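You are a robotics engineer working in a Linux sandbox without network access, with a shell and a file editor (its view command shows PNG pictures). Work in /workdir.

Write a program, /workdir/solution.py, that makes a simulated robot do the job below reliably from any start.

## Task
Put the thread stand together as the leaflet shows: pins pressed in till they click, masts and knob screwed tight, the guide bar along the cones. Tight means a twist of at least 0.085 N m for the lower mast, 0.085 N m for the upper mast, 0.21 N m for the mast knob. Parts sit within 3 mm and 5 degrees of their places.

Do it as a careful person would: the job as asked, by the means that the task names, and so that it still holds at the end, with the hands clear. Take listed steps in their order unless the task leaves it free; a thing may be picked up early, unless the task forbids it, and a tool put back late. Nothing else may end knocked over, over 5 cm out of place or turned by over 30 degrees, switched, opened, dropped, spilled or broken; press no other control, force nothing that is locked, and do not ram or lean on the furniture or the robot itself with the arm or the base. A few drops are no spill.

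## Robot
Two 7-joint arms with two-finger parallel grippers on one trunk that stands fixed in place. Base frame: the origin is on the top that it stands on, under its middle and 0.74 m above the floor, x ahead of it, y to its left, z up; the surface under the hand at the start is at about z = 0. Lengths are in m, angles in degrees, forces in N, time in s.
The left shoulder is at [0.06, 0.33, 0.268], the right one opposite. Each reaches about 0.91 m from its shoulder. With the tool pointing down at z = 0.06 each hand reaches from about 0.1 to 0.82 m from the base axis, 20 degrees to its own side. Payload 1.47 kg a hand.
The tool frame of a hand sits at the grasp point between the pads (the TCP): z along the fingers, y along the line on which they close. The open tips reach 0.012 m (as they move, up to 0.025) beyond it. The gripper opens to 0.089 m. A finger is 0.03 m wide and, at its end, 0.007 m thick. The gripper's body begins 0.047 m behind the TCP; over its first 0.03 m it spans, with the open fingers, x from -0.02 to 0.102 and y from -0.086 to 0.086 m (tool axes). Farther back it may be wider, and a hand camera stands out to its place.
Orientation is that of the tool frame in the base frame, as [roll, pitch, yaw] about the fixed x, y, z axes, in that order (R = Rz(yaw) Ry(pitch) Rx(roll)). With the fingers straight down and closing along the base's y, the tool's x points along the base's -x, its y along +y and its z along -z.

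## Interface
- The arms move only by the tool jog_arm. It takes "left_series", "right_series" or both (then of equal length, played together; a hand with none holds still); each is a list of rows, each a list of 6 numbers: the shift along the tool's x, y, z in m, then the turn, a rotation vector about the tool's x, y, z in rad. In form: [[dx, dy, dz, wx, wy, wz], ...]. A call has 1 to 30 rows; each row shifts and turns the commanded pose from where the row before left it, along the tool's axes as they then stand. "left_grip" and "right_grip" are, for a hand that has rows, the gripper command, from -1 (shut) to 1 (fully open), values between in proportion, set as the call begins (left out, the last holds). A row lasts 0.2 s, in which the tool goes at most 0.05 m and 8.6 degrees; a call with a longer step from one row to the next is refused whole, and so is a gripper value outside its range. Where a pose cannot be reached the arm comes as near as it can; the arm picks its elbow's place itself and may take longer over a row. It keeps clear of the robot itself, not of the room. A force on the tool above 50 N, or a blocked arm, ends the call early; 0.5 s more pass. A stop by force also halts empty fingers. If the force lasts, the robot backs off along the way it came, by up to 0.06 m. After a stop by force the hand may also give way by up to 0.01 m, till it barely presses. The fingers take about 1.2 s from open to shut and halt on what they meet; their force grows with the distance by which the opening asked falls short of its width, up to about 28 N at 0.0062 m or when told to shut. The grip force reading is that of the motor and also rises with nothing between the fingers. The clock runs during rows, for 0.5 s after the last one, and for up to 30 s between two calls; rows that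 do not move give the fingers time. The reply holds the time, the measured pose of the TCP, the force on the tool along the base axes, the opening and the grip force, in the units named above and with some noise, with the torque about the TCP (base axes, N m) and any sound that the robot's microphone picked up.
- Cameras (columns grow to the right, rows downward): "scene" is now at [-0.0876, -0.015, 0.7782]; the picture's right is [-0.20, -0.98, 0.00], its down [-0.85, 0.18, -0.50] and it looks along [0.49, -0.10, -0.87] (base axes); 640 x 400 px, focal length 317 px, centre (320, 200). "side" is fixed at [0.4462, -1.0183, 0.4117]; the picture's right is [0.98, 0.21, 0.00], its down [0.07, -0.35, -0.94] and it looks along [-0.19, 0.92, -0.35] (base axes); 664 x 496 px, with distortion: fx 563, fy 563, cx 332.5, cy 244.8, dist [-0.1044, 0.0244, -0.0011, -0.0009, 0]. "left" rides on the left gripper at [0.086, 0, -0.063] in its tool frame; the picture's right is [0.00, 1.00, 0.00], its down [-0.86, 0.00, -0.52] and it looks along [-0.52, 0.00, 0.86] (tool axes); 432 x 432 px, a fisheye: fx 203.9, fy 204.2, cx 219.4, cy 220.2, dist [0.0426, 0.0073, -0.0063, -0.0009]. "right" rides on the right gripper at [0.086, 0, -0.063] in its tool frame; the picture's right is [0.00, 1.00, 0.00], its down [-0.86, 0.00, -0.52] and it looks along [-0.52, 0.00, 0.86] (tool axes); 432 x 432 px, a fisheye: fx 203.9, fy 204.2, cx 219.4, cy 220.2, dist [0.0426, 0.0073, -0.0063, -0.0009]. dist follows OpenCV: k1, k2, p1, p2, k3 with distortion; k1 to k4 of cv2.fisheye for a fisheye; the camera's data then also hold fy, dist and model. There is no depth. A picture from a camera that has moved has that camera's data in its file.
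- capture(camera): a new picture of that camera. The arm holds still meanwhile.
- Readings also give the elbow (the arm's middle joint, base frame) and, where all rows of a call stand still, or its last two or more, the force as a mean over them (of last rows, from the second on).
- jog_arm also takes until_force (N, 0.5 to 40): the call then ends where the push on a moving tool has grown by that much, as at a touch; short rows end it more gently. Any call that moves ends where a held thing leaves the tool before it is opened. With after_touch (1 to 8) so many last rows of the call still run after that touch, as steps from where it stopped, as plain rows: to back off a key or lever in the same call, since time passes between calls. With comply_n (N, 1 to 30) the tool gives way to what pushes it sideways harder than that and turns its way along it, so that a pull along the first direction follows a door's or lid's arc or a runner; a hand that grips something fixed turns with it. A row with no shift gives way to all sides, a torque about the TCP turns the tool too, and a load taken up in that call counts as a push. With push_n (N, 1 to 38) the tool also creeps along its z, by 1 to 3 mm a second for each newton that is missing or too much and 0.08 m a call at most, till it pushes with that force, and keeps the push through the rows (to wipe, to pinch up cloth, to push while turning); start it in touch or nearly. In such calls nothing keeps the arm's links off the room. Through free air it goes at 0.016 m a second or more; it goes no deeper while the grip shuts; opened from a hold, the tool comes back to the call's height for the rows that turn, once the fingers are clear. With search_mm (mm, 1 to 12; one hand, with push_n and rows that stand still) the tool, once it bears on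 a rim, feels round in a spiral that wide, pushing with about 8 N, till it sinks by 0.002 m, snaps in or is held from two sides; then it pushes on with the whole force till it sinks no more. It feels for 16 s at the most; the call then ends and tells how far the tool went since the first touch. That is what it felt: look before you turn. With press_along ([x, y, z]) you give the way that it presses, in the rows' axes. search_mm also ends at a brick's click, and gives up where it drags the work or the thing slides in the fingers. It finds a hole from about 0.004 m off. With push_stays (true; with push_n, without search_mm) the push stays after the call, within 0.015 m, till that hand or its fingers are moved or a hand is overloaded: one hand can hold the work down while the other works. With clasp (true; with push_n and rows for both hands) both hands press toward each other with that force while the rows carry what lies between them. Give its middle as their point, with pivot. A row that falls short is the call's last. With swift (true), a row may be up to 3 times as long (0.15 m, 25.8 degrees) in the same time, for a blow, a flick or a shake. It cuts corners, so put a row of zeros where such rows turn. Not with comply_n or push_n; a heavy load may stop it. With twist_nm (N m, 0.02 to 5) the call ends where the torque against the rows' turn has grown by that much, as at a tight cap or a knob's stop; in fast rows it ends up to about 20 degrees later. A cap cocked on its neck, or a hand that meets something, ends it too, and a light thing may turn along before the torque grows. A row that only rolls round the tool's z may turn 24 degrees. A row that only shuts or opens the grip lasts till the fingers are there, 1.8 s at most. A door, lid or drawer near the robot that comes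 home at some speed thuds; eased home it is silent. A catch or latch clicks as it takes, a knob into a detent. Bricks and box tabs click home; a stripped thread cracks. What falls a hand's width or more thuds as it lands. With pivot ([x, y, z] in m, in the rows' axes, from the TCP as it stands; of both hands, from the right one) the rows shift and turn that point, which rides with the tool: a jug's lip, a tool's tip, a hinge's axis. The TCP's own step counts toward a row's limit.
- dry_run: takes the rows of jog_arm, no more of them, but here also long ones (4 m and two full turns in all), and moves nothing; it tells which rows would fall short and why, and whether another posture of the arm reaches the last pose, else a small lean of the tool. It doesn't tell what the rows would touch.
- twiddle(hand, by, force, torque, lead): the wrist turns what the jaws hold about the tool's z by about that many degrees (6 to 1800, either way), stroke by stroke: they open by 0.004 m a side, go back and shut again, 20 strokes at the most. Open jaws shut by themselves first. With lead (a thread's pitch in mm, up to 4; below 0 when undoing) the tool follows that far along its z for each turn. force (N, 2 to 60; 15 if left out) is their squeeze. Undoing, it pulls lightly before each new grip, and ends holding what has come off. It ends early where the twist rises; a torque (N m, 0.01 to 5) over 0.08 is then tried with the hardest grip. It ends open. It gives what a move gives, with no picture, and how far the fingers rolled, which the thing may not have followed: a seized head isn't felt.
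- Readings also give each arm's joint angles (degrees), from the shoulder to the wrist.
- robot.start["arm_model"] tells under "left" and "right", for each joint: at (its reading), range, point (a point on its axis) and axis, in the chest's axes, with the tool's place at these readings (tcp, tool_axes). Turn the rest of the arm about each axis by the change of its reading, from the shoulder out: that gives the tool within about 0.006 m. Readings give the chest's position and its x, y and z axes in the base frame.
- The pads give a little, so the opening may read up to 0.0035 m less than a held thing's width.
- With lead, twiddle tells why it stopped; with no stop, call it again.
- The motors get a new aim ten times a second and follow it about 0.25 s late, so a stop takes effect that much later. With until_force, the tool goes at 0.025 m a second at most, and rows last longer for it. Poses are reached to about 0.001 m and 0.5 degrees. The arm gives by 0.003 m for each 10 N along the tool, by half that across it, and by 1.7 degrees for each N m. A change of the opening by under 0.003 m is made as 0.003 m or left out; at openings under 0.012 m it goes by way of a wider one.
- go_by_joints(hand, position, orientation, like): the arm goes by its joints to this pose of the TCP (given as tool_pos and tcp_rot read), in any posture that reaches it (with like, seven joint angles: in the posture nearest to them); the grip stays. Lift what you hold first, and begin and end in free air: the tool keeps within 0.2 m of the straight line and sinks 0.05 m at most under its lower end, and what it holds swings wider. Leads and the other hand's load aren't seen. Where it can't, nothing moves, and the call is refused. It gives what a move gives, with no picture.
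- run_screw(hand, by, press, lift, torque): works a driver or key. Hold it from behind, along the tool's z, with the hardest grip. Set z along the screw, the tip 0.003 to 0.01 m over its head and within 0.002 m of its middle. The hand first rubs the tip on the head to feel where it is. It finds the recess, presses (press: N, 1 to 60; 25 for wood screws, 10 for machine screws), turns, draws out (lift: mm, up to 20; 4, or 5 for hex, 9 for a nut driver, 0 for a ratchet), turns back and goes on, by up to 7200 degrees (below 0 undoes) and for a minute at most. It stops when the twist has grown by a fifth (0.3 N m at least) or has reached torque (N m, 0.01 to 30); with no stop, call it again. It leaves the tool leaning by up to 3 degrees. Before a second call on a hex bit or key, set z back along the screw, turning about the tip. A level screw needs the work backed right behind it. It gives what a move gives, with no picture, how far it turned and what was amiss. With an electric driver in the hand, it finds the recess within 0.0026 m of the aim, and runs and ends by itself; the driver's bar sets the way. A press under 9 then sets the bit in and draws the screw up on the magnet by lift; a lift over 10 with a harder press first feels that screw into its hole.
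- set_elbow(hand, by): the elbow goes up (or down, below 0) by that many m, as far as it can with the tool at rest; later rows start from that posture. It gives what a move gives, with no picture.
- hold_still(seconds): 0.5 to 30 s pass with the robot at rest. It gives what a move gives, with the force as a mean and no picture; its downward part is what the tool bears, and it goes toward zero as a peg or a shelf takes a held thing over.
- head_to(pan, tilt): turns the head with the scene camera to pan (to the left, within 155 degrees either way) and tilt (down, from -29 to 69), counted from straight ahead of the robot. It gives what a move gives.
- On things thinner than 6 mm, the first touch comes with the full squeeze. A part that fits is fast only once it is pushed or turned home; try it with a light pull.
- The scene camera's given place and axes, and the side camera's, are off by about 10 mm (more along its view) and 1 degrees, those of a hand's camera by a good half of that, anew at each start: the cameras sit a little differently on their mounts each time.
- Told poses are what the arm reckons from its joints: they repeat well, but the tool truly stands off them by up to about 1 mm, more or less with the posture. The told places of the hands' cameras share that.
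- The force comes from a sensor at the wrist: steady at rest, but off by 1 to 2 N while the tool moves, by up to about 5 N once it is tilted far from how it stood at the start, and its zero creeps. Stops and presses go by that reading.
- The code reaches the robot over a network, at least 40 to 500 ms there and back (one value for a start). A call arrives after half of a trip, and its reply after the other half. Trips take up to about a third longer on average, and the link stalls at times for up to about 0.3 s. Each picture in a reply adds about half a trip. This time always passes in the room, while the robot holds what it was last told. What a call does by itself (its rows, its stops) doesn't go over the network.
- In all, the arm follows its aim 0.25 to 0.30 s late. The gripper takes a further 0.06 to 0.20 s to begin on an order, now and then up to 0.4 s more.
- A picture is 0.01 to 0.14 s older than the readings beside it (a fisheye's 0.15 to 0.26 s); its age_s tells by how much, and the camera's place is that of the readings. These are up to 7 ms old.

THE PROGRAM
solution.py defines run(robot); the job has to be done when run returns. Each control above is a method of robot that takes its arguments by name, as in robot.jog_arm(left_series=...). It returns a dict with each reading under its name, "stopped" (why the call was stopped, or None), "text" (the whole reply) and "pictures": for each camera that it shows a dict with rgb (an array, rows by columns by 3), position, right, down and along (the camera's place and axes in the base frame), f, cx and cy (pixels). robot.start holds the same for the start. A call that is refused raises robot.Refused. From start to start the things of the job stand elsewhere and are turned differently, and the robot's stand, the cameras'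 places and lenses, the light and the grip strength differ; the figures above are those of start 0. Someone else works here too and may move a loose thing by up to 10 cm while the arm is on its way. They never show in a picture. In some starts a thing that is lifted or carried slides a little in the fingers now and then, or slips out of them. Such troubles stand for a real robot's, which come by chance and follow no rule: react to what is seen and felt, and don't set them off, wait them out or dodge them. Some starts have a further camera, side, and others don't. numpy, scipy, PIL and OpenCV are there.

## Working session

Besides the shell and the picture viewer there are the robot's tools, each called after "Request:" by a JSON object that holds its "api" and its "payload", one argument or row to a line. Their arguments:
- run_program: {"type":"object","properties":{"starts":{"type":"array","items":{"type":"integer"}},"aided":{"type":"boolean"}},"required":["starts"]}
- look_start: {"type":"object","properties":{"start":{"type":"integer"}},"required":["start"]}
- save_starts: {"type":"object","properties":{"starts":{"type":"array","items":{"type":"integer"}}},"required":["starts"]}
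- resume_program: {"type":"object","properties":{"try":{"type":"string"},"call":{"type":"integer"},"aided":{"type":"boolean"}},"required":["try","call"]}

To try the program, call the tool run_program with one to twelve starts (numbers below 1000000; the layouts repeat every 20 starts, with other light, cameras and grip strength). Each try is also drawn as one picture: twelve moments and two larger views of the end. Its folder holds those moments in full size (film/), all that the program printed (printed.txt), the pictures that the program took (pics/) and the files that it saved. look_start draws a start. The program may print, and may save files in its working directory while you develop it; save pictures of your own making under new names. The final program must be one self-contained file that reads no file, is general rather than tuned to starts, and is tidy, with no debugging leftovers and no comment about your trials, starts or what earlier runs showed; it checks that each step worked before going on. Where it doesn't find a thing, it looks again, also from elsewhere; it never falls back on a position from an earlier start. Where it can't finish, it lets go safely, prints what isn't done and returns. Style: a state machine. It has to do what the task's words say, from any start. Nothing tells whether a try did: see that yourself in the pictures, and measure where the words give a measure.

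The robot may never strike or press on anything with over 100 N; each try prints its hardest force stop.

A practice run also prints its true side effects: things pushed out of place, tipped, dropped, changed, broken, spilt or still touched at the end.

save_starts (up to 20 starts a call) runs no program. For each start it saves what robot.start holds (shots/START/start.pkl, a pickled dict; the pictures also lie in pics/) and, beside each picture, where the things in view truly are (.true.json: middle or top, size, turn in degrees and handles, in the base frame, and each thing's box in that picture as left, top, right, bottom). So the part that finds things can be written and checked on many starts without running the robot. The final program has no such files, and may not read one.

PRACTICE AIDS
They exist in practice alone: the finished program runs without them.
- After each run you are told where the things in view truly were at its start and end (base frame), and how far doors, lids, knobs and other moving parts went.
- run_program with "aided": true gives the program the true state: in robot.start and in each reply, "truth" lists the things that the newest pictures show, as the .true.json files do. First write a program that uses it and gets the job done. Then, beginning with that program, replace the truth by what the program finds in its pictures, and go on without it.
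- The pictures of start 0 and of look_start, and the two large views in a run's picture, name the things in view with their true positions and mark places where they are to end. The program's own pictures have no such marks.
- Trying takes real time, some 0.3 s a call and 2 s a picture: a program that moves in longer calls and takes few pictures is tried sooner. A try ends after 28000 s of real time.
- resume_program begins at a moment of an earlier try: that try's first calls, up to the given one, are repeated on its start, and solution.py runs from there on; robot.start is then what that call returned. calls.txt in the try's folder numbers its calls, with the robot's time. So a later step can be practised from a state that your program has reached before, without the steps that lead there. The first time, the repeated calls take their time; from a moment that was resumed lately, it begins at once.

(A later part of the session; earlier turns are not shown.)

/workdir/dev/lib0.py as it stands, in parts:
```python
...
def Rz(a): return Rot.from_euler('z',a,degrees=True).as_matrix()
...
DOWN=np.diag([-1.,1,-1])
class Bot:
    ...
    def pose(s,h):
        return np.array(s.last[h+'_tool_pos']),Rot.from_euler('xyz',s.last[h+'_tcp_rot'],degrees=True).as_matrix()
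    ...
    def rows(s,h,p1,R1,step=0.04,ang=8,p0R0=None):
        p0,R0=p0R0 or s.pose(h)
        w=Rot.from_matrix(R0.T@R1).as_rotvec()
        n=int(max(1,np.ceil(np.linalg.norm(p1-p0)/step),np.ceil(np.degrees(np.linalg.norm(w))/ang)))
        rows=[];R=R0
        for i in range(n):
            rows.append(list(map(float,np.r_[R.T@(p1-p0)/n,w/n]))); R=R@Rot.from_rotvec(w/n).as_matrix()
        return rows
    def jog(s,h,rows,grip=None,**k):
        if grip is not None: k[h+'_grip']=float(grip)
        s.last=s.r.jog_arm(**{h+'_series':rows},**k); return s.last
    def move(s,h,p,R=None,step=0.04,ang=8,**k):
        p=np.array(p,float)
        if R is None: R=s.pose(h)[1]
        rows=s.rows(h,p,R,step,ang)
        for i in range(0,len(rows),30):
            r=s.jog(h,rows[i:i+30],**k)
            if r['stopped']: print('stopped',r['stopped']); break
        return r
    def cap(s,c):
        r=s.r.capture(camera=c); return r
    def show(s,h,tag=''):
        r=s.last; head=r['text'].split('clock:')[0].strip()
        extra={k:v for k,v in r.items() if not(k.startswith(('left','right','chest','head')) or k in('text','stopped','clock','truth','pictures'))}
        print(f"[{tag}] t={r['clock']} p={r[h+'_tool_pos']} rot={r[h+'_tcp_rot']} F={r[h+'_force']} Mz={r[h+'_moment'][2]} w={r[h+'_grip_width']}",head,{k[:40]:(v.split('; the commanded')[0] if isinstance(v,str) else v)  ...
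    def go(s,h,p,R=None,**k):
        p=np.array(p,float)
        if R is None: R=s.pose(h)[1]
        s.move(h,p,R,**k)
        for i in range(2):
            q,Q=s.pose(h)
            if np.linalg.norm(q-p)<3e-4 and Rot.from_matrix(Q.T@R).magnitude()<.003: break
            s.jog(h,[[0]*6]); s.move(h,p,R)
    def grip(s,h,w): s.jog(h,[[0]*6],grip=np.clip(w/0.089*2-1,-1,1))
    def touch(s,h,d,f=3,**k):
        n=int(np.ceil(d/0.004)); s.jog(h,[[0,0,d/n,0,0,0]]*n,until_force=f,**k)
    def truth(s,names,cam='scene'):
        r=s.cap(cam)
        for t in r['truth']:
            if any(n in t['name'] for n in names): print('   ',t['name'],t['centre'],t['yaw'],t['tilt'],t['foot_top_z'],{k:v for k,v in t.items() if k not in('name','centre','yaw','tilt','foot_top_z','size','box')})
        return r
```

```bash
cd /workdir; head -22 runs/008_start17/printed.txt | cut -c1-520
```

```text
[gripped] t=12.8 p=[0.2498, -0.1608, 0.1144] rot=[-179.7, -0.4, -180.0] F=[-0.1, 0.2, -0.2] Mz=-0.01 w=0.0161  
[lifted] t=15.0 p=[0.2493, -0.1609, 0.1455] rot=[-179.8, 0.1, -180.0] F=[-0.1, 0.0, -0.8] Mz=0.0 w=0.0161  
[touch] t=26.9 p=[0.2787, 0.0436, 0.1387] rot=[179.7, 0.1, -180.0] F=[0.0, 0.2, -0.9] Mz=0.0 w=0.0161  {'stopped in row 5 (right hand)': 'the force on the tool changed by as much as was asked'}
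[search] t=44.5 p=[0.2791, 0.0433, 0.1299] rot=[179.6, -1.2, 179.4] F=[-2.3, 3.7, 3.2] Mz=-0.01 w=0.0161  {'the right tool went since the first touc': [0.0004, -0.0003, -0.0006]}
    lower mast [0.279, 0.043, 0.083] -91.0 0 [0.024, 0.142] {}
[twiddle {'by': 720, 'lead': 1.0, 'torque': 0.12}] t=85.4 p=[0.2788, 0.0433, 0.1274] rot=[-179.5, 1.5, -0.9] F=[0.2, 0.1, 0.0] Mz=0.0 w=0.0248  {'fingers rolled': 720.0, 'strokes': 5}
    lower mast [0.279, 0.044, 0.081] -90.0 0 [0.022, 0.14] {}
[twiddle {'by': 1800, 'lead': 1.0, 'torque': 0.12}] t=142.4 p=[0.2785, 0.0437, 0.1249] rot=[-179.2, 1.0, 56.5] F=[0.1, 0.0, -0.3] Mz=0.01 w=0.0248  {'fingers rolled': 710.0, 'strokes': 7}
    lower mast [0.279, 0.044, 0.079] -85.0 0 [0.02, 0.138] {}
[twiddle {'by': 1800, 'lead': 1.0, 'torque': 0.12}] t=154.3 p=[0.2783, 0.0438, 0.1247] rot=[-179.6, 1.1, 54.1] F=[0.2, -0.5, -0.4] Mz=0.01 w=0.0248  {'fingers rolled': 2.0, 'strokes': 2}
    lower mast [0.279, 0.044, 0.079] -89.0 0 [0.02, 0.138] {}
[gripped] t=169.4 p=[0.2482, -0.3307, 0.0996] rot=[179.9, -0.4, 179.8] F=[0.2, 0.2, -0.2] Mz=0.01 w=0.0161  
[lifted] t=171.5 p=[0.2474, -0.3308, 0.1309] rot=[-179.8, 0.1, -179.9] F=[0.1, -0.2, -0.6] Mz=0.0 w=0.0161  
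stopped stopped in row 10 (right hand): the held thing left the tool; the commanded pose is now the measured one
[touch] t=185.3 p=[0.2794, 0.0436, 0.2073] rot=[-180.0, 0.2, -179.8] F=[0.3, 0.1, -0.3] Mz=0.01 w=0.0  
[search] t=205.1 p=[0.2807, 0.0414, 0.1624] rot=[179.5, 0.5, 180.0] F=[3.6, 0.8, 7.8] Mz=-0.01 w=0.0  {'the right tool went since the first touc': [0.0011, -0.0024, 0.0002]}
    upper mast [0.277, 0.002, 0.072] -101.0 0 [0.02, 0.123] {}
[twiddle {'by': 720, 'lead': 1.0, 'torque': 0.12}] t=207.4 p=[0.28, 0.0404, 0.1625] rot=[-179.9, 0.0, -179.8] F=[0.0, 0.2, 0.4] Mz=0.0 w=0.0  {'fingers rolled': 0.0, 'strokes': 0}
    upper mast [0.277, 0.002, 0.072] -101.0 0 [0.02, 0.123] {}
[twiddle {'by': 1800, 'lead': 1.0, 'torque': 0.12}] t=209.6 p=[0.2801, 0.0405, 0.1625] rot=[-179.9, 0.0, -179.8] F=[0.1, 0.0, -0.1] Mz=0.0 w=0.0  {'fingers rolled': 0.0, 'strokes': 0}
    upper mast [0.277, 0.002, 0.072] -101.0 0 [0.02, 0.123] {}
[twiddle {'by': 1800, 'lead': 1.0, 'torque': 0.12}] t=211.8 p=[0.2801, 0.0405, 0.1625] rot=[-179.9, 0.0, -179.8] F=[0.1, 0.1, -0.2] Mz=0.0 w=0.0  {'fingers rolled': 0.0, 'strokes': 0}
```

```bash
cd /workdir
cat > solution.py <<'E'
exec(open('/workdir/dev/lib0.py').read())
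def run(robot):
    b=Bot(robot)
    h='right'
    q=np.array([0.2787,0.0437,0])
    def tw(**k):
        b.last=robot.twiddle(hand=h,**k); b.show(h,'twiddle %s'%k); print('   stopped:',b.last['stopped'],'|',b.last['text'].split('head pan')[1])
    R=Rz(0)@DOWN
    p=np.array([0.277,0.002,0]); top=0.123
    b.go(h,[p[0],p[1],0.2],R,grip=-0.3); b.cap(h)
    b.go(h,[p[0],p[1],top-0.012],R)
    b.grip(h,0); b.show(h,'gripped'); b.cap(h)
    b.move(h,[p[0],p[1],0.245],R,step=0.02)
    b.go(h,q+[0,0,0.245],R); b.cap(h)
    b.touch(h,0.035,2); b.show(h,'touch')
    b.jog(h,[[0]*6]*5,push_n=5); b.show(h,'push')
    b.truth(['mast'],h)
    tw(by=1800,lead=1.0,torque=0.2); b.truth(['mast'],h)
    tw(by=1800,lead=1.0,torque=0.2); b.truth(['mast'],h)
    b.grip(h,0.04); b.move(h,b.pose(h)[0]+[0,0,0.06])
    R=Rz(-90)@DOWN
    p=np.array([0.179,-0.246,0])
    b.move(h,[0.25,-0.2,0.28],R)
    b.go(h,p+[0,0,0.16],R); b.cap(h)
    b.go(h,p+[0,0,0.038],R); b.show(h,'at bar')
    b.grip(h,0); b.show(h,'gripped'); b.cap(h)
    b.move(h,p+[0,0,0.27],R,step=0.02); b.go(h,q+[0,0,0.27],R); b.cap(h); b.go(h,q+[0,0,0.255],R); b.cap(h);b.truth(['bar'],h)
    b.touch(h,0.035,2); b.show(h,'touch'); b.truth(['bar'],h)
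    if b.pose(h)[0][2]>0.237:
        b.jog(h,[[0]*6]*5,push_n=5,search_mm=4); b.show(h,'search');b.truth(['bar'],h)
    b.grip(h,0.04); b.move(h,b.pose(h)[0]+[0,0,0.05]); b.truth(['bar'],h)
    R=DOWN
    p=np.array([0.246,-0.273,0])
    b.move(h,p+[0,0,0.28],R)
    b.go(h,p+[0,0,0.16],R,grip=0.1); b.cap(h)
    b.go(h,p+[0,0,0.038],R); b.show(h,'at knob')
    b.grip(h,0); b.show(h,'gripped'); b.cap(h)
    b.move(h,p+[0,0,0.275],R,step=0.02); b.go(h,q+[0,0,0.275],R); b.cap(h)
    b.touch(h,0.035,2); b.show(h,'touch'); b.truth(['knob'],h)
    b.jog(h,[[0]*6]*5,push_n=5,search_mm=3); b.show(h,'search');b.truth(['knob','bar'],h)
    for i in range(4):
        tw(by=500,lead=1.0,torque=0.25); b.truth(['mast','bar'],h)
E
```

```text
(no output)
```

Request:
{"api": "resume_program", "payload": {
  "try": "runs/008_start17",
  "call": 78,
  "aided": true
}}

```text
start 17: the program ran to its end; ended at 581 s after 97 calls; force stops 0; side effects: none; picture: runs/009_start17/film.png
truly, at the start (base frame, m): thread stand base middle [0.234, 0.044, 0.017], turned -90.0 degrees; cone holder middle [0.224, 0.472, 0.018], turned 91.0 degrees; quilting thread cone middle [0.324, -0.243, 0.058], turned 11.0 degrees; cone holder middle [0.2, 0.314, 0.026], turned -90.0 degrees; quilting thread cone middle [0.35, -0.353, 0.058], turned 37.0 degrees; cone holder middle [0.188, 0.239, 0.026], turned -90.0 degrees; quilting thread cone middle [0.347, -0.155, 0.058], turned -90.0 degrees; stand pincushion middle [0.265, 0.279, 0.027], turned -90.0 degrees; guide bar middle [0.179, -0.246, 0.022], turned -90.0 degrees; cone pin middle [0.331, 0.378, 0.053], turned -90.0 degrees; cone pin middle [0.33, 0.313, 0.053], turned -90.0 degrees; cone pin middle [0.33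, 0.248, 0.053], turned -90.0 degrees; lower mast middle [0.249, -0.161, 0.067], turned -90.0 degrees; upper mast middle [0.248, -0.331, 0.06], turned -90.0 degrees; mast knob middle [0.246, -0.273, 0.019], turned 151.0 degrees; thread stand leaflet middle [0.52, 0.121, 0.133], turned -88.0 degrees
truly, at the end (base frame, m): thread stand base middle [0.234, 0.044, 0.017], turned -90.0 degrees; cone holder middle [0.224, 0.472, 0.018], turned 91.0 degrees; quilting thread cone middle [0.324, -0.243, 0.058], turned 11.0 degrees; cone holder middle [0.2, 0.314, 0.026], turned -90.0 degrees; quilting thread cone middle [0.35, -0.353, 0.058], turned 37.0 degrees; cone holder middle [0.188, 0.239, 0.026], turned -90.0 degrees; quilting thread cone middle [0.347, -0.155, 0.058], turned -90.0 degrees; stand pincushion middle [0.265, 0.279, 0.027], turned -90.0 degrees; guide bar middle [0.179, -0.246, 0.022], turned -90.0 degrees; cone pin middle [0.331, 0.378, 0.053], turned -90.0 degrees; cone pin middle [0.33, 0.313, 0.053], turned -90.0 degrees; cone pin middle [0.33, 0.248, 0.053], turned -90.0 degrees; lower mast middle [0.279, 0.044, 0.079], turned -90.0 degrees; upper mast middle [0.279, 0.044, 0.172], turned -22.0 degrees; mast knob middle [0.279, 0.044, 0.224], turned -45.0 degrees; thread stand leaflet middle [0.52, 0.121, 0.133], turned -88.0 degrees
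ch as was asked'}
    mast knob [0.278, 0.044, 0.23] 151.0 0 [0.219, 0.24] {}
[search] t=439.3 p=[0.2789, 0.043, 0.249] rot=[179.8, -0.1, 179.6] F=[-0.1, 4.0, -0.1] Mz=-0.03 w=0.0288  {'the right tool went since the first touc': [-0.0001, -0.0014, 0.0], 'stopped in row 5 (right hand)': 'it sank and bears again, or is held from two sides'}
    guide bar [0.179, -0.246, 0.022] -90.0 0 [0.018, 0.026] {}
    mast knob [0.279, 0.043, 0.23] 151.0 0 [0.219, 0.24] {}
[twiddle {'by': 500, 'lead': 1.0, 'torque': 0.25}] t=469.3 p=[0.2784, 0.0432, 0.2478] rot=[-179.2, -0.2, 39.6] F=[-0.3, 0.3, -0.1] Mz=0.01 w=0.0428  {'fingers rolled': 500.0, 'strokes': 4}
   stopped: None | , tilt: [6.2, 63.7]
fingers rolled: 500.0
strokes: 4
    guide bar [0.179, -0.246, 0.022] -90.0 0 [0.018, 0.026] {}
    lower mast [0.279, 0.044, 0.079] -90.0 0 [0.02, 0.138] {}
    upper mast [0.279, 0.044, 0.172] -22.0 0 [0.12, 0.223] {}
    mast knob [0.279, 0.044, 0.228] 13.0 0 [0.218, 0.239] {}
[twiddle {'by': 500, 'lead': 1.0, 'torque': 0.25}] t=510.1 p=[0.2788, 0.0439, 0.2459] rot=[-179.1, -0.7, 79.5] F=[-0.4, 0.3, 0.1] Mz=0.0 w=0.0439  {'fingers rolled': 500.0, 'strokes': 5}
   stopped: None | , tilt: [6.2, 63.7]
fingers rolled: 500.0
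strokes: 5
    guide bar [0.179, -0.246, 0.022] -90.0 0 [0.018, 0.026] {}
    lower mast [0.279, 0.044, 0.079] -90.0 0 [0.02, 0.138] {}
    upper mast [0.279, 0.044, 0.172] -22.0 0 [0.12, 0.223] {}
    mast knob [0.279, 0.044, 0.227] -126.0 0 [0.216, 0.237] {}
[twiddle {'by': 500, 'lead': 1.0, 'torque': 0.25}] t=540.8 p=[0.2774, 0.0434, 0.2445] rot=[-179.2, 1.2, -60.4] F=[-0.3, 0.6, -0.1] Mz=0.0 w=0.0439  {'fingers rolled': 500.0, 'strokes': 4}
   stopped: None | , tilt: [6.2, 63.7]
fingers rolled: 500.0
strokes: 4
    guide bar [0.179, -0.246, 0.022] -90.0 0 [0.018, 0.026] {}
    lower mast [0.279, 0.044, 0.079] -90.0 0 [0.02, 0.138] {}
    upper mast [0.279, 0.044, 0.172] -22.0 0 [0.12, 0.223] {}
    mast knob [0.279, 0.044, 0.226] 95.0 0 [0.215, 0.236] {}
[twiddle {'by': 500, 'lead': 1.0, 'torque': 0.25}] t=580.8 p=[0.2782, 0.0427, 0.2437] rot=[-178.9, 0.6, -20.8] F=[-0.4, 0.5, -0.1] Mz=0.01 w=0.0439  {'fingers rolled': 500.0, 'strokes': 4}
   stopped: None | , tilt: [6.2, 63.7]
fingers rolled: 500.0
strokes: 4
    guide bar [0.179, -0.246, 0.022] -90.0 0 [0.018, 0.026] {}
    lower mast [0.279, 0.044, 0.079] -90.0 0 [0.02, 0.138] {}
    upper mast [0.279, 0.044, 0.172] -22.0 0 [0.12, 0.223] {}
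    mast knob [0.279, 0.044, 0.224] -45.0 0 [0.214, 0.235] {}
```

```bash
cd /workdir; head -32 runs/009_start17/printed.txt | cut -c1-330
```

```text
[gripped] t=224.8 p=[0.2759, 0.0026, 0.1093] rot=[-179.6, 0.1, 179.9] F=[0.1, 0.1, -0.2] Mz=0.01 w=0.0156  
[touch] t=233.2 p=[0.2793, 0.0445, 0.2264] rot=[-179.6, 0.0, 179.9] F=[-0.1, 0.0, -0.3] Mz=0.0 w=0.0156  {'stopped in row 7 (right hand)': 'the force on the tool changed by as much as was asked'}
[push] t=234.8 p=[0.2783, 0.0439, 0.2209] rot=[-179.5, -0.2, 179.9] F=[0.0, 0.3, -0.8] Mz=0.01 w=0.0156  
    lower mast [0.279, 0.044, 0.079] -89.0 0 [0.02, 0.138] {}
    upper mast [0.28, 0.044, 0.184] -101.0 1 [0.133, 0.236] {}
    mast knob [0.246, -0.273, 0.019] 151.0 0 [0.008, 0.029] {}
[twiddle {'by': 1800, 'lead': 1.0, 'torque': 0.2}] t=297.6 p=[0.2782, 0.0438, 0.2178] rot=[179.6, 0.5, -100.5] F=[0.0, 0.0, 0.0] Mz=0.0 w=0.0248  {'fingers rolled': 1180.0, 'strokes': 7}
   stopped: None | , tilt: [6.2, 63.7]
fingers rolled: 1180.0
strokes: 7
    lower mast [0.279, 0.044, 0.079] -89.0 0 [0.02, 0.138] {}
    upper mast [0.279, 0.044, 0.173] 157.0 0 [0.122, 0.225] {}
    mast knob [0.246, -0.273, 0.019] 151.0 0 [0.008, 0.029] {}
[twiddle {'by': 1800, 'lead': 1.0, 'torque': 0.2}] t=359.8 p=[0.2783, 0.0436, 0.2157] rot=[-179.9, -0.1, 59.4] F=[-0.1, 0.0, -0.3] Mz=0.01 w=0.0248  {'fingers rolled': 543.0, 'strokes': 7}
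   stopped: the twist at the wrist rose to the torque asked for | , tilt: [6.2, 63.7]
fingers rolled: 543.0
strokes: 7
stopped: the twist at the wrist rose to the torque asked for
    lower mast [0.279, 0.044, 0.079] -90.0 0 [0.02, 0.138] {}
    upper mast [0.279, 0.044, 0.172] -22.0 0 [0.12, 0.223] {}
    mast knob [0.246, -0.273, 0.019] 151.0 0 [0.008, 0.029] {}
[at bar] t=374.0 p=[0.1821, -0.2443, 0.0851] rot=[-179.7, 0.5, 90.0] F=[-0.2, 0.3, -0.1] Mz=0.01 w=0.0396  
[gripped] t=375.4 p=[0.1822, -0.2443, 0.0851] rot=[-179.7, 0.5, 90.0] F=[-0.2, 0.4, -0.2] Mz=0.01 w=0.0  
    guide bar [0.179, -0.246, 0.022] -90.0 0 [0.018, 0.026] {}
[touch] t=389.3 p=[0.2787, 0.0433, 0.2475] rot=[-180.0, -0.2, 90.1] F=[-0.2, 0.0, 0.4] Mz=0.01 w=0.0  {'stopped in row 4 (right hand)': 'the force on the tool changed by as much as was asked'}
    guide bar [0.179, -0.246, 0.022] -90.0 0 [0.018, 0.026] {}
[search] t=406.6 p=[0.2796, 0.042, 0.2477] rot=[179.9, -0.2, 90.1] F=[-0.6, 2.4, 4.5] Mz=0.0 w=0.0  {'the right tool went since the first touc': [0.0014, -0.0016, 0.0001]}
    guide bar [0.179, -0.246, 0.022] -90.0 0 [0.018, 0.026] {}
    guide bar [0.179, -0.246, 0.022] -90.0 0 [0.018, 0.026] {}
[at knob] t=422.4 p=[0.2462, -0.2736, 0.0382] rot=[179.7, 0.2, -179.9] F=[-0.4, 0.3, -0.4] Mz=0.01 w=0.0488  
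[gripped] t=424.0 p=[0.2461, -0.2735, 0.0381] rot=[179.8, 0.2, -179.9] F=[-0.6, 0.3, 0.2] Mz=0.01 w=0.0297  
[touch] t=435.1 p=[0.2787, 0.0439, 0.2491] rot=[180.0, -0.1, 180.0] F=[-0.4, 0.1, 0.2] Mz=0.01 w=0.0297  {'stopped in row 8 (right hand)': 'the force on the tool changed by as much as was asked'}
```

```bash
cd /workdir
grep -n -B1 -A6 twiddle runs/009_start17/calls.txt | tail -42 | head -30 | tr '\n' ';'
```

```text
35-35 142.5 s capture;36:36 154.3 s twiddle;37-37 154.4 s capture;38-38 155.5 s jog_arm;39-39 156.5 s jog_arm;40-40 160.3 s jog_arm;41-41 161.1 s jog_arm;42-42 161.9 s jog_arm;--;69-69 205.2 s capture;70:70 207.4 s twiddle;71-71 207.4 s capture;72:72 209.6 s twiddle;73-73 209.7 s capture;74:74 211.8 s twiddle;75-75 211.9 s capture;76-76 213.6 s jog_arm;77-77 214.6 s jog_arm;78-78 214.7 s capture;79-79 215.7 s jog_arm;80-80 216.5 s jog_arm;--;101-101 234.8 s capture;102:102 297.6 s twiddle;103-103 297.7 s capture;104:104 359.8 s twiddle;105-105 359.8 s capture;106-106 361.1 s jog_arm;107-107 362.1 s jog_arm;108-108 364.2 s jog_arm;
```

```bash
cd /workdir; cat >> dev/lib0.py <<'E'
    def dry(s,h,poses):
        p0,R0=s.pose(h); rows=[]
        for p,R in poses:
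            p=np.array(p,float)
            rows.append(list(map(float,np.r_[R0.T@(p-p0),Rot.from_matrix(R0.T@R).as_rotvec()]))); p0,R0=p,R
        return s.r.dry_run(**{h+'_series':rows})['text']
E
cat > solution.py <<'E'
exec(open('/workdir/dev/lib0.py').read())
def run(robot):
    b=Bot(robot)
    h='right'
    q=np.array([0.2787,0.0437,0])
    def tw(**k):
        b.last=robot.twiddle(hand=h,**k); b.show(h,'twiddle %s'%k); print('   stopped:',b.last['stopped'])
    p=np.array([0.179,-0.246,0])
    R=Rz(-90)@DOWN
    b.move(h,[0.25,-0.2,0.28],R)
    print(b.last['right_joint angles'])
    for off in (0,0.03,0.06):
        print(off,b.dry(h,[(p+[0,off,0.16],R),(p+[0,off,0.038],R)]))
    o=np.array([0,0.065,0])
    b.go(h,p+o+[0,0,0.16],R); b.cap(h)
    b.go(h,p+o+[0,0,0.038],R); b.show(h,'at bar'); print(b.last['right_joint angles'])
    b.grip(h,0); b.show(h,'gripped'); b.cap(h)
    b.move(h,p+o+[0,0,0.27],R,step=0.02); b.go(h,q+o+[0,0,0.27],R); b.cap(h); b.go(h,q+o+[0,0,0.25],R); b.cap(h);b.truth(['bar'],h)
    b.touch(h,0.035,1); b.show(h,'touch'); b.truth(['bar'],h)
    if b.pose(h)[0][2]>0.237:
        b.jog(h,[[0]*6]*5,push_n=2,search_mm=4); b.show(h,'search');b.truth(['bar'],h)
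    b.grip(h,0.04); b.move(h,b.pose(h)[0]+[0,0,0.05]); b.truth(['bar'],h)
    R=DOWN
    p=np.array([0.246,-0.273,0])
    b.move(h,p+[0,0,0.28],R)
    b.go(h,p+[0,0,0.16],R,grip=0.1); b.cap(h)
    b.go(h,p+[0,0,0.038],R); b.show(h,'at knob')
    b.grip(h,0); b.show(h,'gripped'); b.cap(h)
    b.move(h,p+[0,0,0.275],R,step=0.02); b.go(h,q+[0,0,0.275],R); b.cap(h)
    b.touch(h,0.035,2); b.show(h,'touch'); b.truth(['knob'],h)
    for i in range(6):
        tw(by=(1000,900,200,200,200,200)[i],lead=1.0,torque=0.25); b.truth(['mast','bar'],h)
        if b.last['stopped']: break
    b.grip(h,0.06); b.move(h,b.pose(h)[0]+[0,0,0.05]); b.truth(['bar'],h)
E
```

```text
(no output)
```

Request:
{"api": "resume_program", "payload": {
  "try": "runs/009_start17",
  "call": 107,
  "aided": true
}}

```text
start 17: the program ran to its end; ended at 583 s after 70 calls; force stops 0; side effects: none; picture: runs/010_start17/film.png
truly, at the start (base frame, m): thread stand base middle [0.234, 0.044, 0.017], turned -90.0 degrees; cone holder middle [0.224, 0.472, 0.018], turned 91.0 degrees; quilting thread cone middle [0.324, -0.243, 0.058], turned 11.0 degrees; cone holder middle [0.2, 0.314, 0.026], turned -90.0 degrees; quilting thread cone middle [0.35, -0.353, 0.058], turned 37.0 degrees; cone holder middle [0.188, 0.239, 0.026], turned -90.0 degrees; quilting thread cone middle [0.347, -0.155, 0.058], turned -90.0 degrees; stand pincushion middle [0.265, 0.279, 0.027], turned -90.0 degrees; guide bar middle [0.179, -0.246, 0.022], turned -90.0 degrees; cone pin middle [0.331, 0.378, 0.053], turned -90.0 degrees; cone pin middle [0.33, 0.313, 0.053], turned -90.0 degrees; cone pin middle [0.33, 0.248, 0.053], turned -90.0 degrees; lower mast middle [0.249, -0.161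, 0.067], turned -90.0 degrees; upper mast middle [0.248, -0.331, 0.06], turned -90.0 degrees; mast knob middle [0.246, -0.273, 0.019], turned 151.0 degrees; thread stand leaflet middle [0.52, 0.121, 0.133], turned -88.0 degrees
truly, at the end (base frame, m): thread stand base middle [0.234, 0.044, 0.017], turned -90.0 degrees; cone holder middle [0.224, 0.472, 0.018], turned 91.0 degrees; quilting thread cone middle [0.324, -0.243, 0.058], turned 11.0 degrees; cone holder middle [0.2, 0.314, 0.026], turned -90.0 degrees; quilting thread cone middle [0.35, -0.353, 0.058], turned 37.0 degrees; cone holder middle [0.188, 0.239, 0.026], turned -90.0 degrees; quilting thread cone middle [0.347, -0.155, 0.058], turned -90.0 degrees; stand pincushion middle [0.265, 0.279, 0.027], turned -90.0 degrees; guide bar middle [0.278, 0.043, 0.209], turned -90.0 degrees; cone pin middle [0.331, 0.378, 0.053], turned -90.0 degrees; cone pin middle [0.33, 0.313, 0.053], turned -90.0 degrees; cone pin middle [0.33, 0.248, 0.053], turned -90.0 degrees; lower mast middle [0.279, 0.044, 0.079], turned -90.0 degrees; upper mast middle [0.279, 0.044, 0.172], turned -22.0 degrees; mast knob middle [0.279, 0.044, 0.224], turned 156.0 degrees; pin board middle [0.26, 0.314, 0.011], turned -90.0 degrees
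.279, 0.043, 0.209] -90.0 0 [0.205, 0.214] {}
    guide bar [0.279, 0.043, 0.209] -90.0 0 [0.205, 0.213] {}
[at knob] t=408.8 p=[0.2459, -0.2729, 0.0382] rot=[179.8, 0.3, -179.9] F=[-0.2, 0.3, 0.0] Mz=0.01 w=0.0488  
[gripped] t=410.2 p=[0.246, -0.2728, 0.0382] rot=[179.9, 0.3, -179.9] F=[-0.3, 0.4, -0.3] Mz=0.01 w=0.0297  
[touch] t=421.1 p=[0.2787, 0.0436, 0.2492] rot=[-180.0, 0.3, 179.6] F=[-0.5, 0.5, 0.1] Mz=0.01 w=0.0297  {'stopped in row 8 (right hand)': 'the force on the tool changed by as much as was asked'}
    mast knob [0.279, 0.044, 0.23] 150.0 0 [0.219, 0.24] {}
[twiddle {'by': 1000, 'lead': 1.0, 'torque': 0.25}] t=485.3 p=[0.2782, 0.0438, 0.2468] rot=[179.4, -0.3, 79.3] F=[-0.5, 0.4, -0.1] Mz=0.01 w=0.0439  {'fingers rolled': 1000.0, 'strokes': 7}
   stopped: None
    guide bar [0.278, 0.043, 0.209] -90.0 0 [0.205, 0.213] {}
    lower mast [0.279, 0.044, 0.079] -90.0 0 [0.02, 0.138] {}
    upper mast [0.279, 0.044, 0.172] -22.0 0 [0.12, 0.223] {}
    mast knob [0.279, 0.044, 0.227] -128.0 0 [0.216, 0.237] {}
[twiddle {'by': 900, 'lead': 1.0, 'torque': 0.25}] t=538.1 p=[0.2779, 0.0435, 0.2432] rot=[179.9, -0.2, -100.5] F=[-0.4, 0.6, -0.3] Mz=0.0 w=0.0439  {'fingers rolled': 900.0, 'strokes': 6}
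   stopped: None
    guide bar [0.278, 0.043, 0.209] -90.0 0 [0.205, 0.213] {}
    lower mast [0.279, 0.044, 0.079] -90.0 0 [0.02, 0.138] {}
    upper mast [0.279, 0.044, 0.172] -22.0 0 [0.12, 0.223] {}
    mast knob [0.279, 0.044, 0.224] 54.0 0 [0.214, 0.235] {}
[twiddle {'by': 200, 'lead': 1.0, 'torque': 0.25}] t=564.6 p=[0.278, 0.0435, 0.2433] rot=[179.9, 0.4, 59.6] F=[-0.5, 0.5, 0.0] Mz=0.01 w=0.0439  {'fingers rolled': 200.0, 'strokes': 3}
   stopped: None
    guide bar [0.278, 0.043, 0.209] -90.0 0 [0.205, 0.213] {}
    lower mast [0.279, 0.044, 0.079] -90.0 0 [0.02, 0.138] {}
    upper mast [0.279, 0.044, 0.172] -22.0 0 [0.12, 0.223] {}
    mast knob [0.279, 0.044, 0.224] -146.0 0 [0.213, 0.234] {}
[twiddle {'by': 200, 'lead': 1.0, 'torque': 0.25}] t=580.7 p=[0.2779, 0.0436, 0.243] rot=[179.9, 0.6, 49.3] F=[-0.5, 0.5, -0.4] Mz=0.0 w=0.0439  {'fingers rolled': 52.0, 'strokes': 2}
   stopped: the twist at the wrist rose to the torque asked for
    guide bar [0.278, 0.043, 0.209] -90.0 0 [0.205, 0.213] {}
    lower mast [0.279, 0.044, 0.079] -90.0 0 [0.02, 0.138] {}
    upper mast [0.279, 0.044, 0.172] -22.0 0 [0.12, 0.223] {}
    mast knob [0.279, 0.044, 0.224] 156.0 0 [0.213, 0.234] {}
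    guide bar [0.278, 0.043, 0.209] -90.0 0 [0.205, 0.213] {}
```

```bash
cd /workdir; head -20 runs/010_start17/printed.txt | cut -c1-330
```

```text
[33.7, -50.9, 0.3, 148.2, 0.4, 82.9, -56.2]
0 right hand would fall short: row 2 (row 2: joint 2, 4 at its end (1 is at the shoulder); short by 0.052 m and 0.0 degrees; another posture of the arm reaches the last pose)
0.03 right hand would fall short: row 2 (row 2: joint 2, 4 at its end (1 is at the shoulder); short by 0.021 m and 0.0 degrees; another posture of the arm reaches the last pose)
0.06 every row is in reach
[at bar] t=377.1 p=[0.1795, -0.1799, 0.0408] rot=[179.6, 0.0, 89.9] F=[0.7, 1.1, 11.3] Mz=0.05 w=0.0428  
[96.4, -67.0, -72.7, 178.6, -72.5, 67.4, 5.2]
[gripped] t=378.9 p=[0.1794, -0.18, 0.0432] rot=[179.9, -0.1, 89.9] F=[-0.4, -3.3, 23.9] Mz=0.03 w=0.02  
    guide bar [0.279, 0.042, 0.229] -90.0 0 [0.224, 0.233] {}
[touch] t=393.8 p=[0.2787, 0.109, 0.2304] rot=[-179.8, 0.1, 90.0] F=[-0.1, 0.7, 0.4] Mz=0.0 w=0.02  {'stopped in row 7 (right hand)': 'the force on the tool changed by as much as was asked'}
    guide bar [0.279, 0.043, 0.209] -90.0 0 [0.205, 0.214] {}
    guide bar [0.279, 0.043, 0.209] -90.0 0 [0.205, 0.213] {}
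[at knob] t=408.8 p=[0.2459, -0.2729, 0.0382] rot=[179.8, 0.3, -179.9] F=[-0.2, 0.3, 0.0] Mz=0.01 w=0.0488  
[gripped] t=410.2 p=[0.246, -0.2728, 0.0382] rot=[179.9, 0.3, -179.9] F=[-0.3, 0.4, -0.3] Mz=0.01 w=0.0297  
[touch] t=421.1 p=[0.2787, 0.0436, 0.2492] rot=[-180.0, 0.3, 179.6] F=[-0.5, 0.5, 0.1] Mz=0.01 w=0.0297  {'stopped in row 8 (right hand)': 'the force on the tool changed by as much as was asked'}
    mast knob [0.279, 0.044, 0.23] 150.0 0 [0.219, 0.24] {}
[twiddle {'by': 1000, 'lead': 1.0, 'torque': 0.25}] t=485.3 p=[0.2782, 0.0438, 0.2468] rot=[179.4, -0.3, 79.3] F=[-0.5, 0.4, -0.1] Mz=0.01 w=0.0439  {'fingers rolled': 1000.0, 'strokes': 7}
   stopped: None
    guide bar [0.278, 0.043, 0.209] -90.0 0 [0.205, 0.213] {}
    lower mast [0.279, 0.044, 0.079] -90.0 0 [0.02, 0.138] {}
    upper mast [0.279, 0.044, 0.172] -22.0 0 [0.12, 0.223] {}
```

```bash
cd /workdir
for r in 005_start17 006_start17 008_start17 009_start17 010_start17; do echo $r $(stat -c %y runs/$r/solution.py | cut -c12-19) $(stat -c %y runs/$r/printed.txt | cut -c12-19) $(stat -c %y runs/$r/film.png | cut -c12-19) $(stat -c %w runs/$r | cut -c12-19); done; ls -l --time-style=full-iso runs/010_start17/pics/*.png | awk '{print $7,$9}' | cut -c1-8,19- | tr '\n' ' ' | sed 's#runs/010_start17/pics/##g'
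```

```text
005_start17 12:00:09 12:01:06 00:00:00 12:00:09
006_start17 12:03:53 12:13:23 00:00:00 12:03:53
008_start17 12:23:58 12:30:58 00:00:00 12:23:58
009_start17 12:32:35 12:52:11 00:00:00 12:32:35
010_start17 12:56:43 13:12:27 00:00:00 12:56:43
00:00:00 136_right.png 00:00:00 144_right.png 00:00:00 151_right.png 00:00:00 157_right.png 00:00:00 158_right.png 00:00:00 160_right.png 00:00:00 163_right.png 00:00:00 171_right.png 00:00:00 178_right.png 00:00:00 185_right.png 00:00:00 188_right.png 00:00:00 191_right.png 00:00:00 194_right.png 00:00:00 196_right.png 00:00:00 199_right.png 00:00:00 202_right.png 
```

```bash
mkdir -p /workdir/src; cd /workdir
cat > dev/build.sh <<'E'
#!/bin/bash
cd /workdir
python3 - "$@" <<'P'
import glob,sys
fs=sorted(glob.glob('src/*.py'))+sys.argv[1:]
open('solution.py','w').write('\n\n\n'.join(open(f).read().strip('\n') for f in fs)+'\n')
P
python3 -m py_compile solution.py && wc -l solution.py
E
chmod +x dev/build.sh
cat > src/00_head.py <<'E'
"""Puts the thread stand together in the order of its leaflet.

The hand cameras are first calibrated on the stand's base.  A state machine
then takes each part through FIND, PICK, (RIGHT,) FIT and CHECK.  Parts are
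located by fitting their outlines to the pictures; every move is checked
against what is known to stand on the table.  Lengths are in metres and
angles in degrees; a pose is a 4 x 4 matrix in the robot's base frame.
"""
import itertools
from dataclasses import dataclass, field

import cv2
import numpy as np
from scipy.optimize import least_squares
from scipy.spatial.transform import Rotation
E
cat > src/10_geometry.py <<'E'
# ---------------------------------------------------------------- geometry

X, Y, Z = np.eye(3)
DOWN = np.diag([1.0, -1.0, -1.0])  # fingers down, hand camera on the +x side


def unit(v):
    return v / (np.linalg.norm(v, axis=-1, keepdims=True) + 1e-12)


def wrap(angle):
    return (angle + 180.0) % 360.0 - 180.0


def bearing(v):
    return float(np.degrees(np.arctan2(v[1], v[0])))


def heading(angle):
    return np.array([np.cos(np.radians(angle)), np.sin(np.radians(angle)), 0.0])


def flat(v):
    return np.array([v[0], v[1], 0.0])


def gap(a, b):
    """Level distance between two points."""
    return float(np.hypot(a[0] - b[0], a[1] - b[1]))


def between(a, b):
    """Angle between two directions."""
    return float(np.degrees(np.arccos(np.clip(unit(a) @ unit(b), -1.0, 1.0))))


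def turn(axis, angle):
    return Rotation.from_rotvec(unit(np.asarray(axis, float)) * np.radians(angle)).as_matrix()


def swing(a, b):
    """The smallest rotation that takes direction a to direction b."""
    axis = np.cross(a, b)
    if np.linalg.norm(axis) < 1e-9:
        axis = np.cross(a, X if abs(a[0]) < 0.9 else Y)
    return turn(axis, between(a, b))


def frame(position=(0.0, 0.0, 0.0), rotation=np.eye(3)):
    pose = np.eye(4)
    pose[:3, :3], pose[:3, 3] = rotation, position
    return pose


def twisted(vector):
    """The pose given by a shift and a rotation vector."""
    return frame(vector[:3], Rotation.from_rotvec(vector[3:]).as_matrix())


def shifted(pose, shift):
    return frame(pose[:3, 3] + shift, pose[:3, :3])


def apply(pose, points):
    return np.asarray(points, float) @ pose[:3, :3].T + pose[:3, 3]


def inverse(pose):
    return frame(-pose[:3, :3].T @ pose[:3, 3], pose[:3, :3].T)


def tool_rotation(yaw, along=-Z):
    """The tool pointing `along`, its camera on the side given by yaw."""
    return swing(-Z, along) @ turn(Z, yaw) @ DOWN


def tool_yaw(rotation):
    return bearing((swing(rotation[:, 2], -Z) @ rotation)[:, 0])


def step_between(a, b):
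    """The jog row that leads from tool pose a to tool pose b."""
    step = inverse(a) @ b
    return np.r_[step[:3, 3], Rotation.from_matrix(step[:3, :3]).as_rotvec()]
E
cat > dev/arm0.py <<'E'
class Arm0:
    def __init__(s,robot,name,st):
        s.r=robot; s.name=name; s.st=st
        s.foot=flat(robot.start['arm_model'][name]['point'][0])
    def rd(s,k): return s.st['last'][s.name+'_'+k]
    @property
    def pose(s): return frame(s.rd('tool_pos'),Rotation.from_euler('xyz',s.rd('tcp_rot'),degrees=True).as_matrix())
    def path(s,a,b):
        ra,rb=a[:3,3]-s.foot,b[:3,3]-s.foot
        ya=bearing(ra)+wrap(tool_yaw(a[:3,:3])-bearing(ra))
        q7=s.rd('joint angles')[6]
        if abs(q7)>120 and np.allclose(a,s.pose):
            phi=ya-bearing(ra); 
            if phi*q7*s.sign<0: ya+=360*np.sign(q7*s.sign)
        yb=bearing(rb)+wrap(tool_yaw(b[:3,:3])-bearing(rb))
        n=int(max(1,np.ceil(np.linalg.norm(ra-rb)/0.04),np.ceil(np.hypot(yb-ya,between(a[:3,2],b[:3,2]))/7.5)))
        out=[]; rmin=min(0.22,gap(ra,0*Z),gap(rb,0*Z))
        for t in np.linspace(0,1,n+1)[1:]:
            p=ra+(rb-ra)*t; p[:2]*=max(1,rmin/np.hypot(*p[:2]))
            out.append(frame(p+s.foot,tool_rotation(ya+(yb-ya)*t,unit(a[:3,2]*(1-t)+b[:3,2]*t))))
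        return out
    def jog(s,rows,grip=None,**k):
        if grip is not None: k[s.name+'_grip']=float(np.clip(grip/0.089*2-1,-1,1))
        s.st['last']=s.r.jog_arm(**{s.name+'_series':[list(map(float,r)) for r in rows]},**k); return s.st['last']
    def go(s,*goals,rest=0,**k):
        P=[s.pose]
        for g in goals: P+=s.path(P[-1],g)
        rows=[]
        for a,b in zip(P,P[1:]):
            r=step_between(a,b)
            if np.linalg.norm(r[:3])>0.049:
                m=a@twisted(r/2); rows+=[r/2,step_between(m,b)]
            else: rows.append(r)
        rows+=[np.zeros(6)]*rest
        for i in range(0,len(rows),30):
            r=s.jog(rows[i:i+30],**k)
            if r['stopped']: print('stopped',r['stopped']); return False
        e=np.linalg.norm(step_between(s.pose,goals[-1])[:3])
        if e>0.004: print('short',s.name,round(e,3),s.rd('joint angles'))
        return True
    def cap(s,tag,cam=None):
        cam=cam or s.name
        r=s.r.capture(camera=cam); p=r['pictures'][cam]; p.update(tag=tag,cam=cam,tool=s.pose,truth=r.get('truth'),joints=s.rd('joint angles'),width=s.rd('grip_width'))
        s.st['pics'].append(p); return p
E
cat > dev/exp_collect.py <<'E'
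import pickle,time
exec(open('/workdir/dev/arm0.py').read())
def run(robot):
    t0=time.time(); print('began',time.strftime('%X'))
    st={'last':robot.start,'pics':[]}
    L,R=Arm0(robot,'left',st),Arm0(robot,'right',st); L.sign=1; R.sign=1
    T=robot.start['truth']
    g=lambda n:[t for t in T if n in t['name']]
    base=g('base')[0]; c=flat(base['centre']); by=base['yaw']+90
    def at(a,p,phi): return frame(p,tool_rotation(bearing(np.array(p)-a.foot)+phi))
    try:
        R.go(at(R,[0.25,-0.55,0.33],-90)); 
        for a,sg in ((L,1),(R,-1)):
            first=True
            for phi,z,d in ((-130*sg,0.17,0),(-50*sg,0.17,0),(30*sg,0.17,0),(-110*sg,0.14,0.08)):
                p=at(a,c+Z*z+heading(by+90)*sg*d,phi)
                a.go(*([shifted(p,Z*0.13)] if first else []),p,rest=2); first=False
                q=a.cap('cal'); print(a.name,phi,q['joints'])
            a.go(shifted(a.pose,Z*0.16))
            if a is L:
                for p,phi in (([0.2,0.08,0.3],70),([0.3,0.2,0.3],-90),([0.32,0.4,0.3],0),([0.15,0.56,0.3],20)):
                    a.go(at(a,p,phi),rest=2); q=a.cap('survey'); print(a.name,phi,q['joints'])
            else:
                for p,phi in (([0.35,-0.2,0.3],90),([0.4,-0.35,0.3],0),([0.45,-0.55,0.3],-90),([0.2,-0.6,0.3],-30)):
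                    a.go(at(a,p,phi),rest=2); q=a.cap('survey'); print(a.name,phi,q['joints'])
        R.cap('scene','scene')
        m=flat(g('lower mast')[0]['centre'])
        R.go(at(R,m+Z*0.3,80),at(R,m+Z*0.17,80),rest=2,grip=0.035); R.cap('premast')
        R.go(at(R,m+Z*0.088,80)); R.jog([np.zeros(6)],grip=0); R.cap('held')
        R.go(at(R,m+Z*0.11,80)); R.go(at(R,m+Z*0.22,80))
        for i in range(9):
            q=R.cap('held')
            t=[t for t in q['truth'] if 'lower mast' in t['name']]
            if t: print('in hand',st['last']['clock'],(apply(inverse(R.pose),t[0]['centre'])*1000).round(0),t[0]['tilt'],R.rd('grip_width'))
            if R.rd('grip_width')<0.01: break
            R.go(at(R,(c if i%2==0 else m)+Z*0.22,80))
    finally:
        pickle.dump(st['pics'],open('pics.pkl','wb')); print('ended',time.strftime('%X'),time.time()-t0)
E
dev/build.sh dev/exp_collect.py
```

```text
141 solution.py
```

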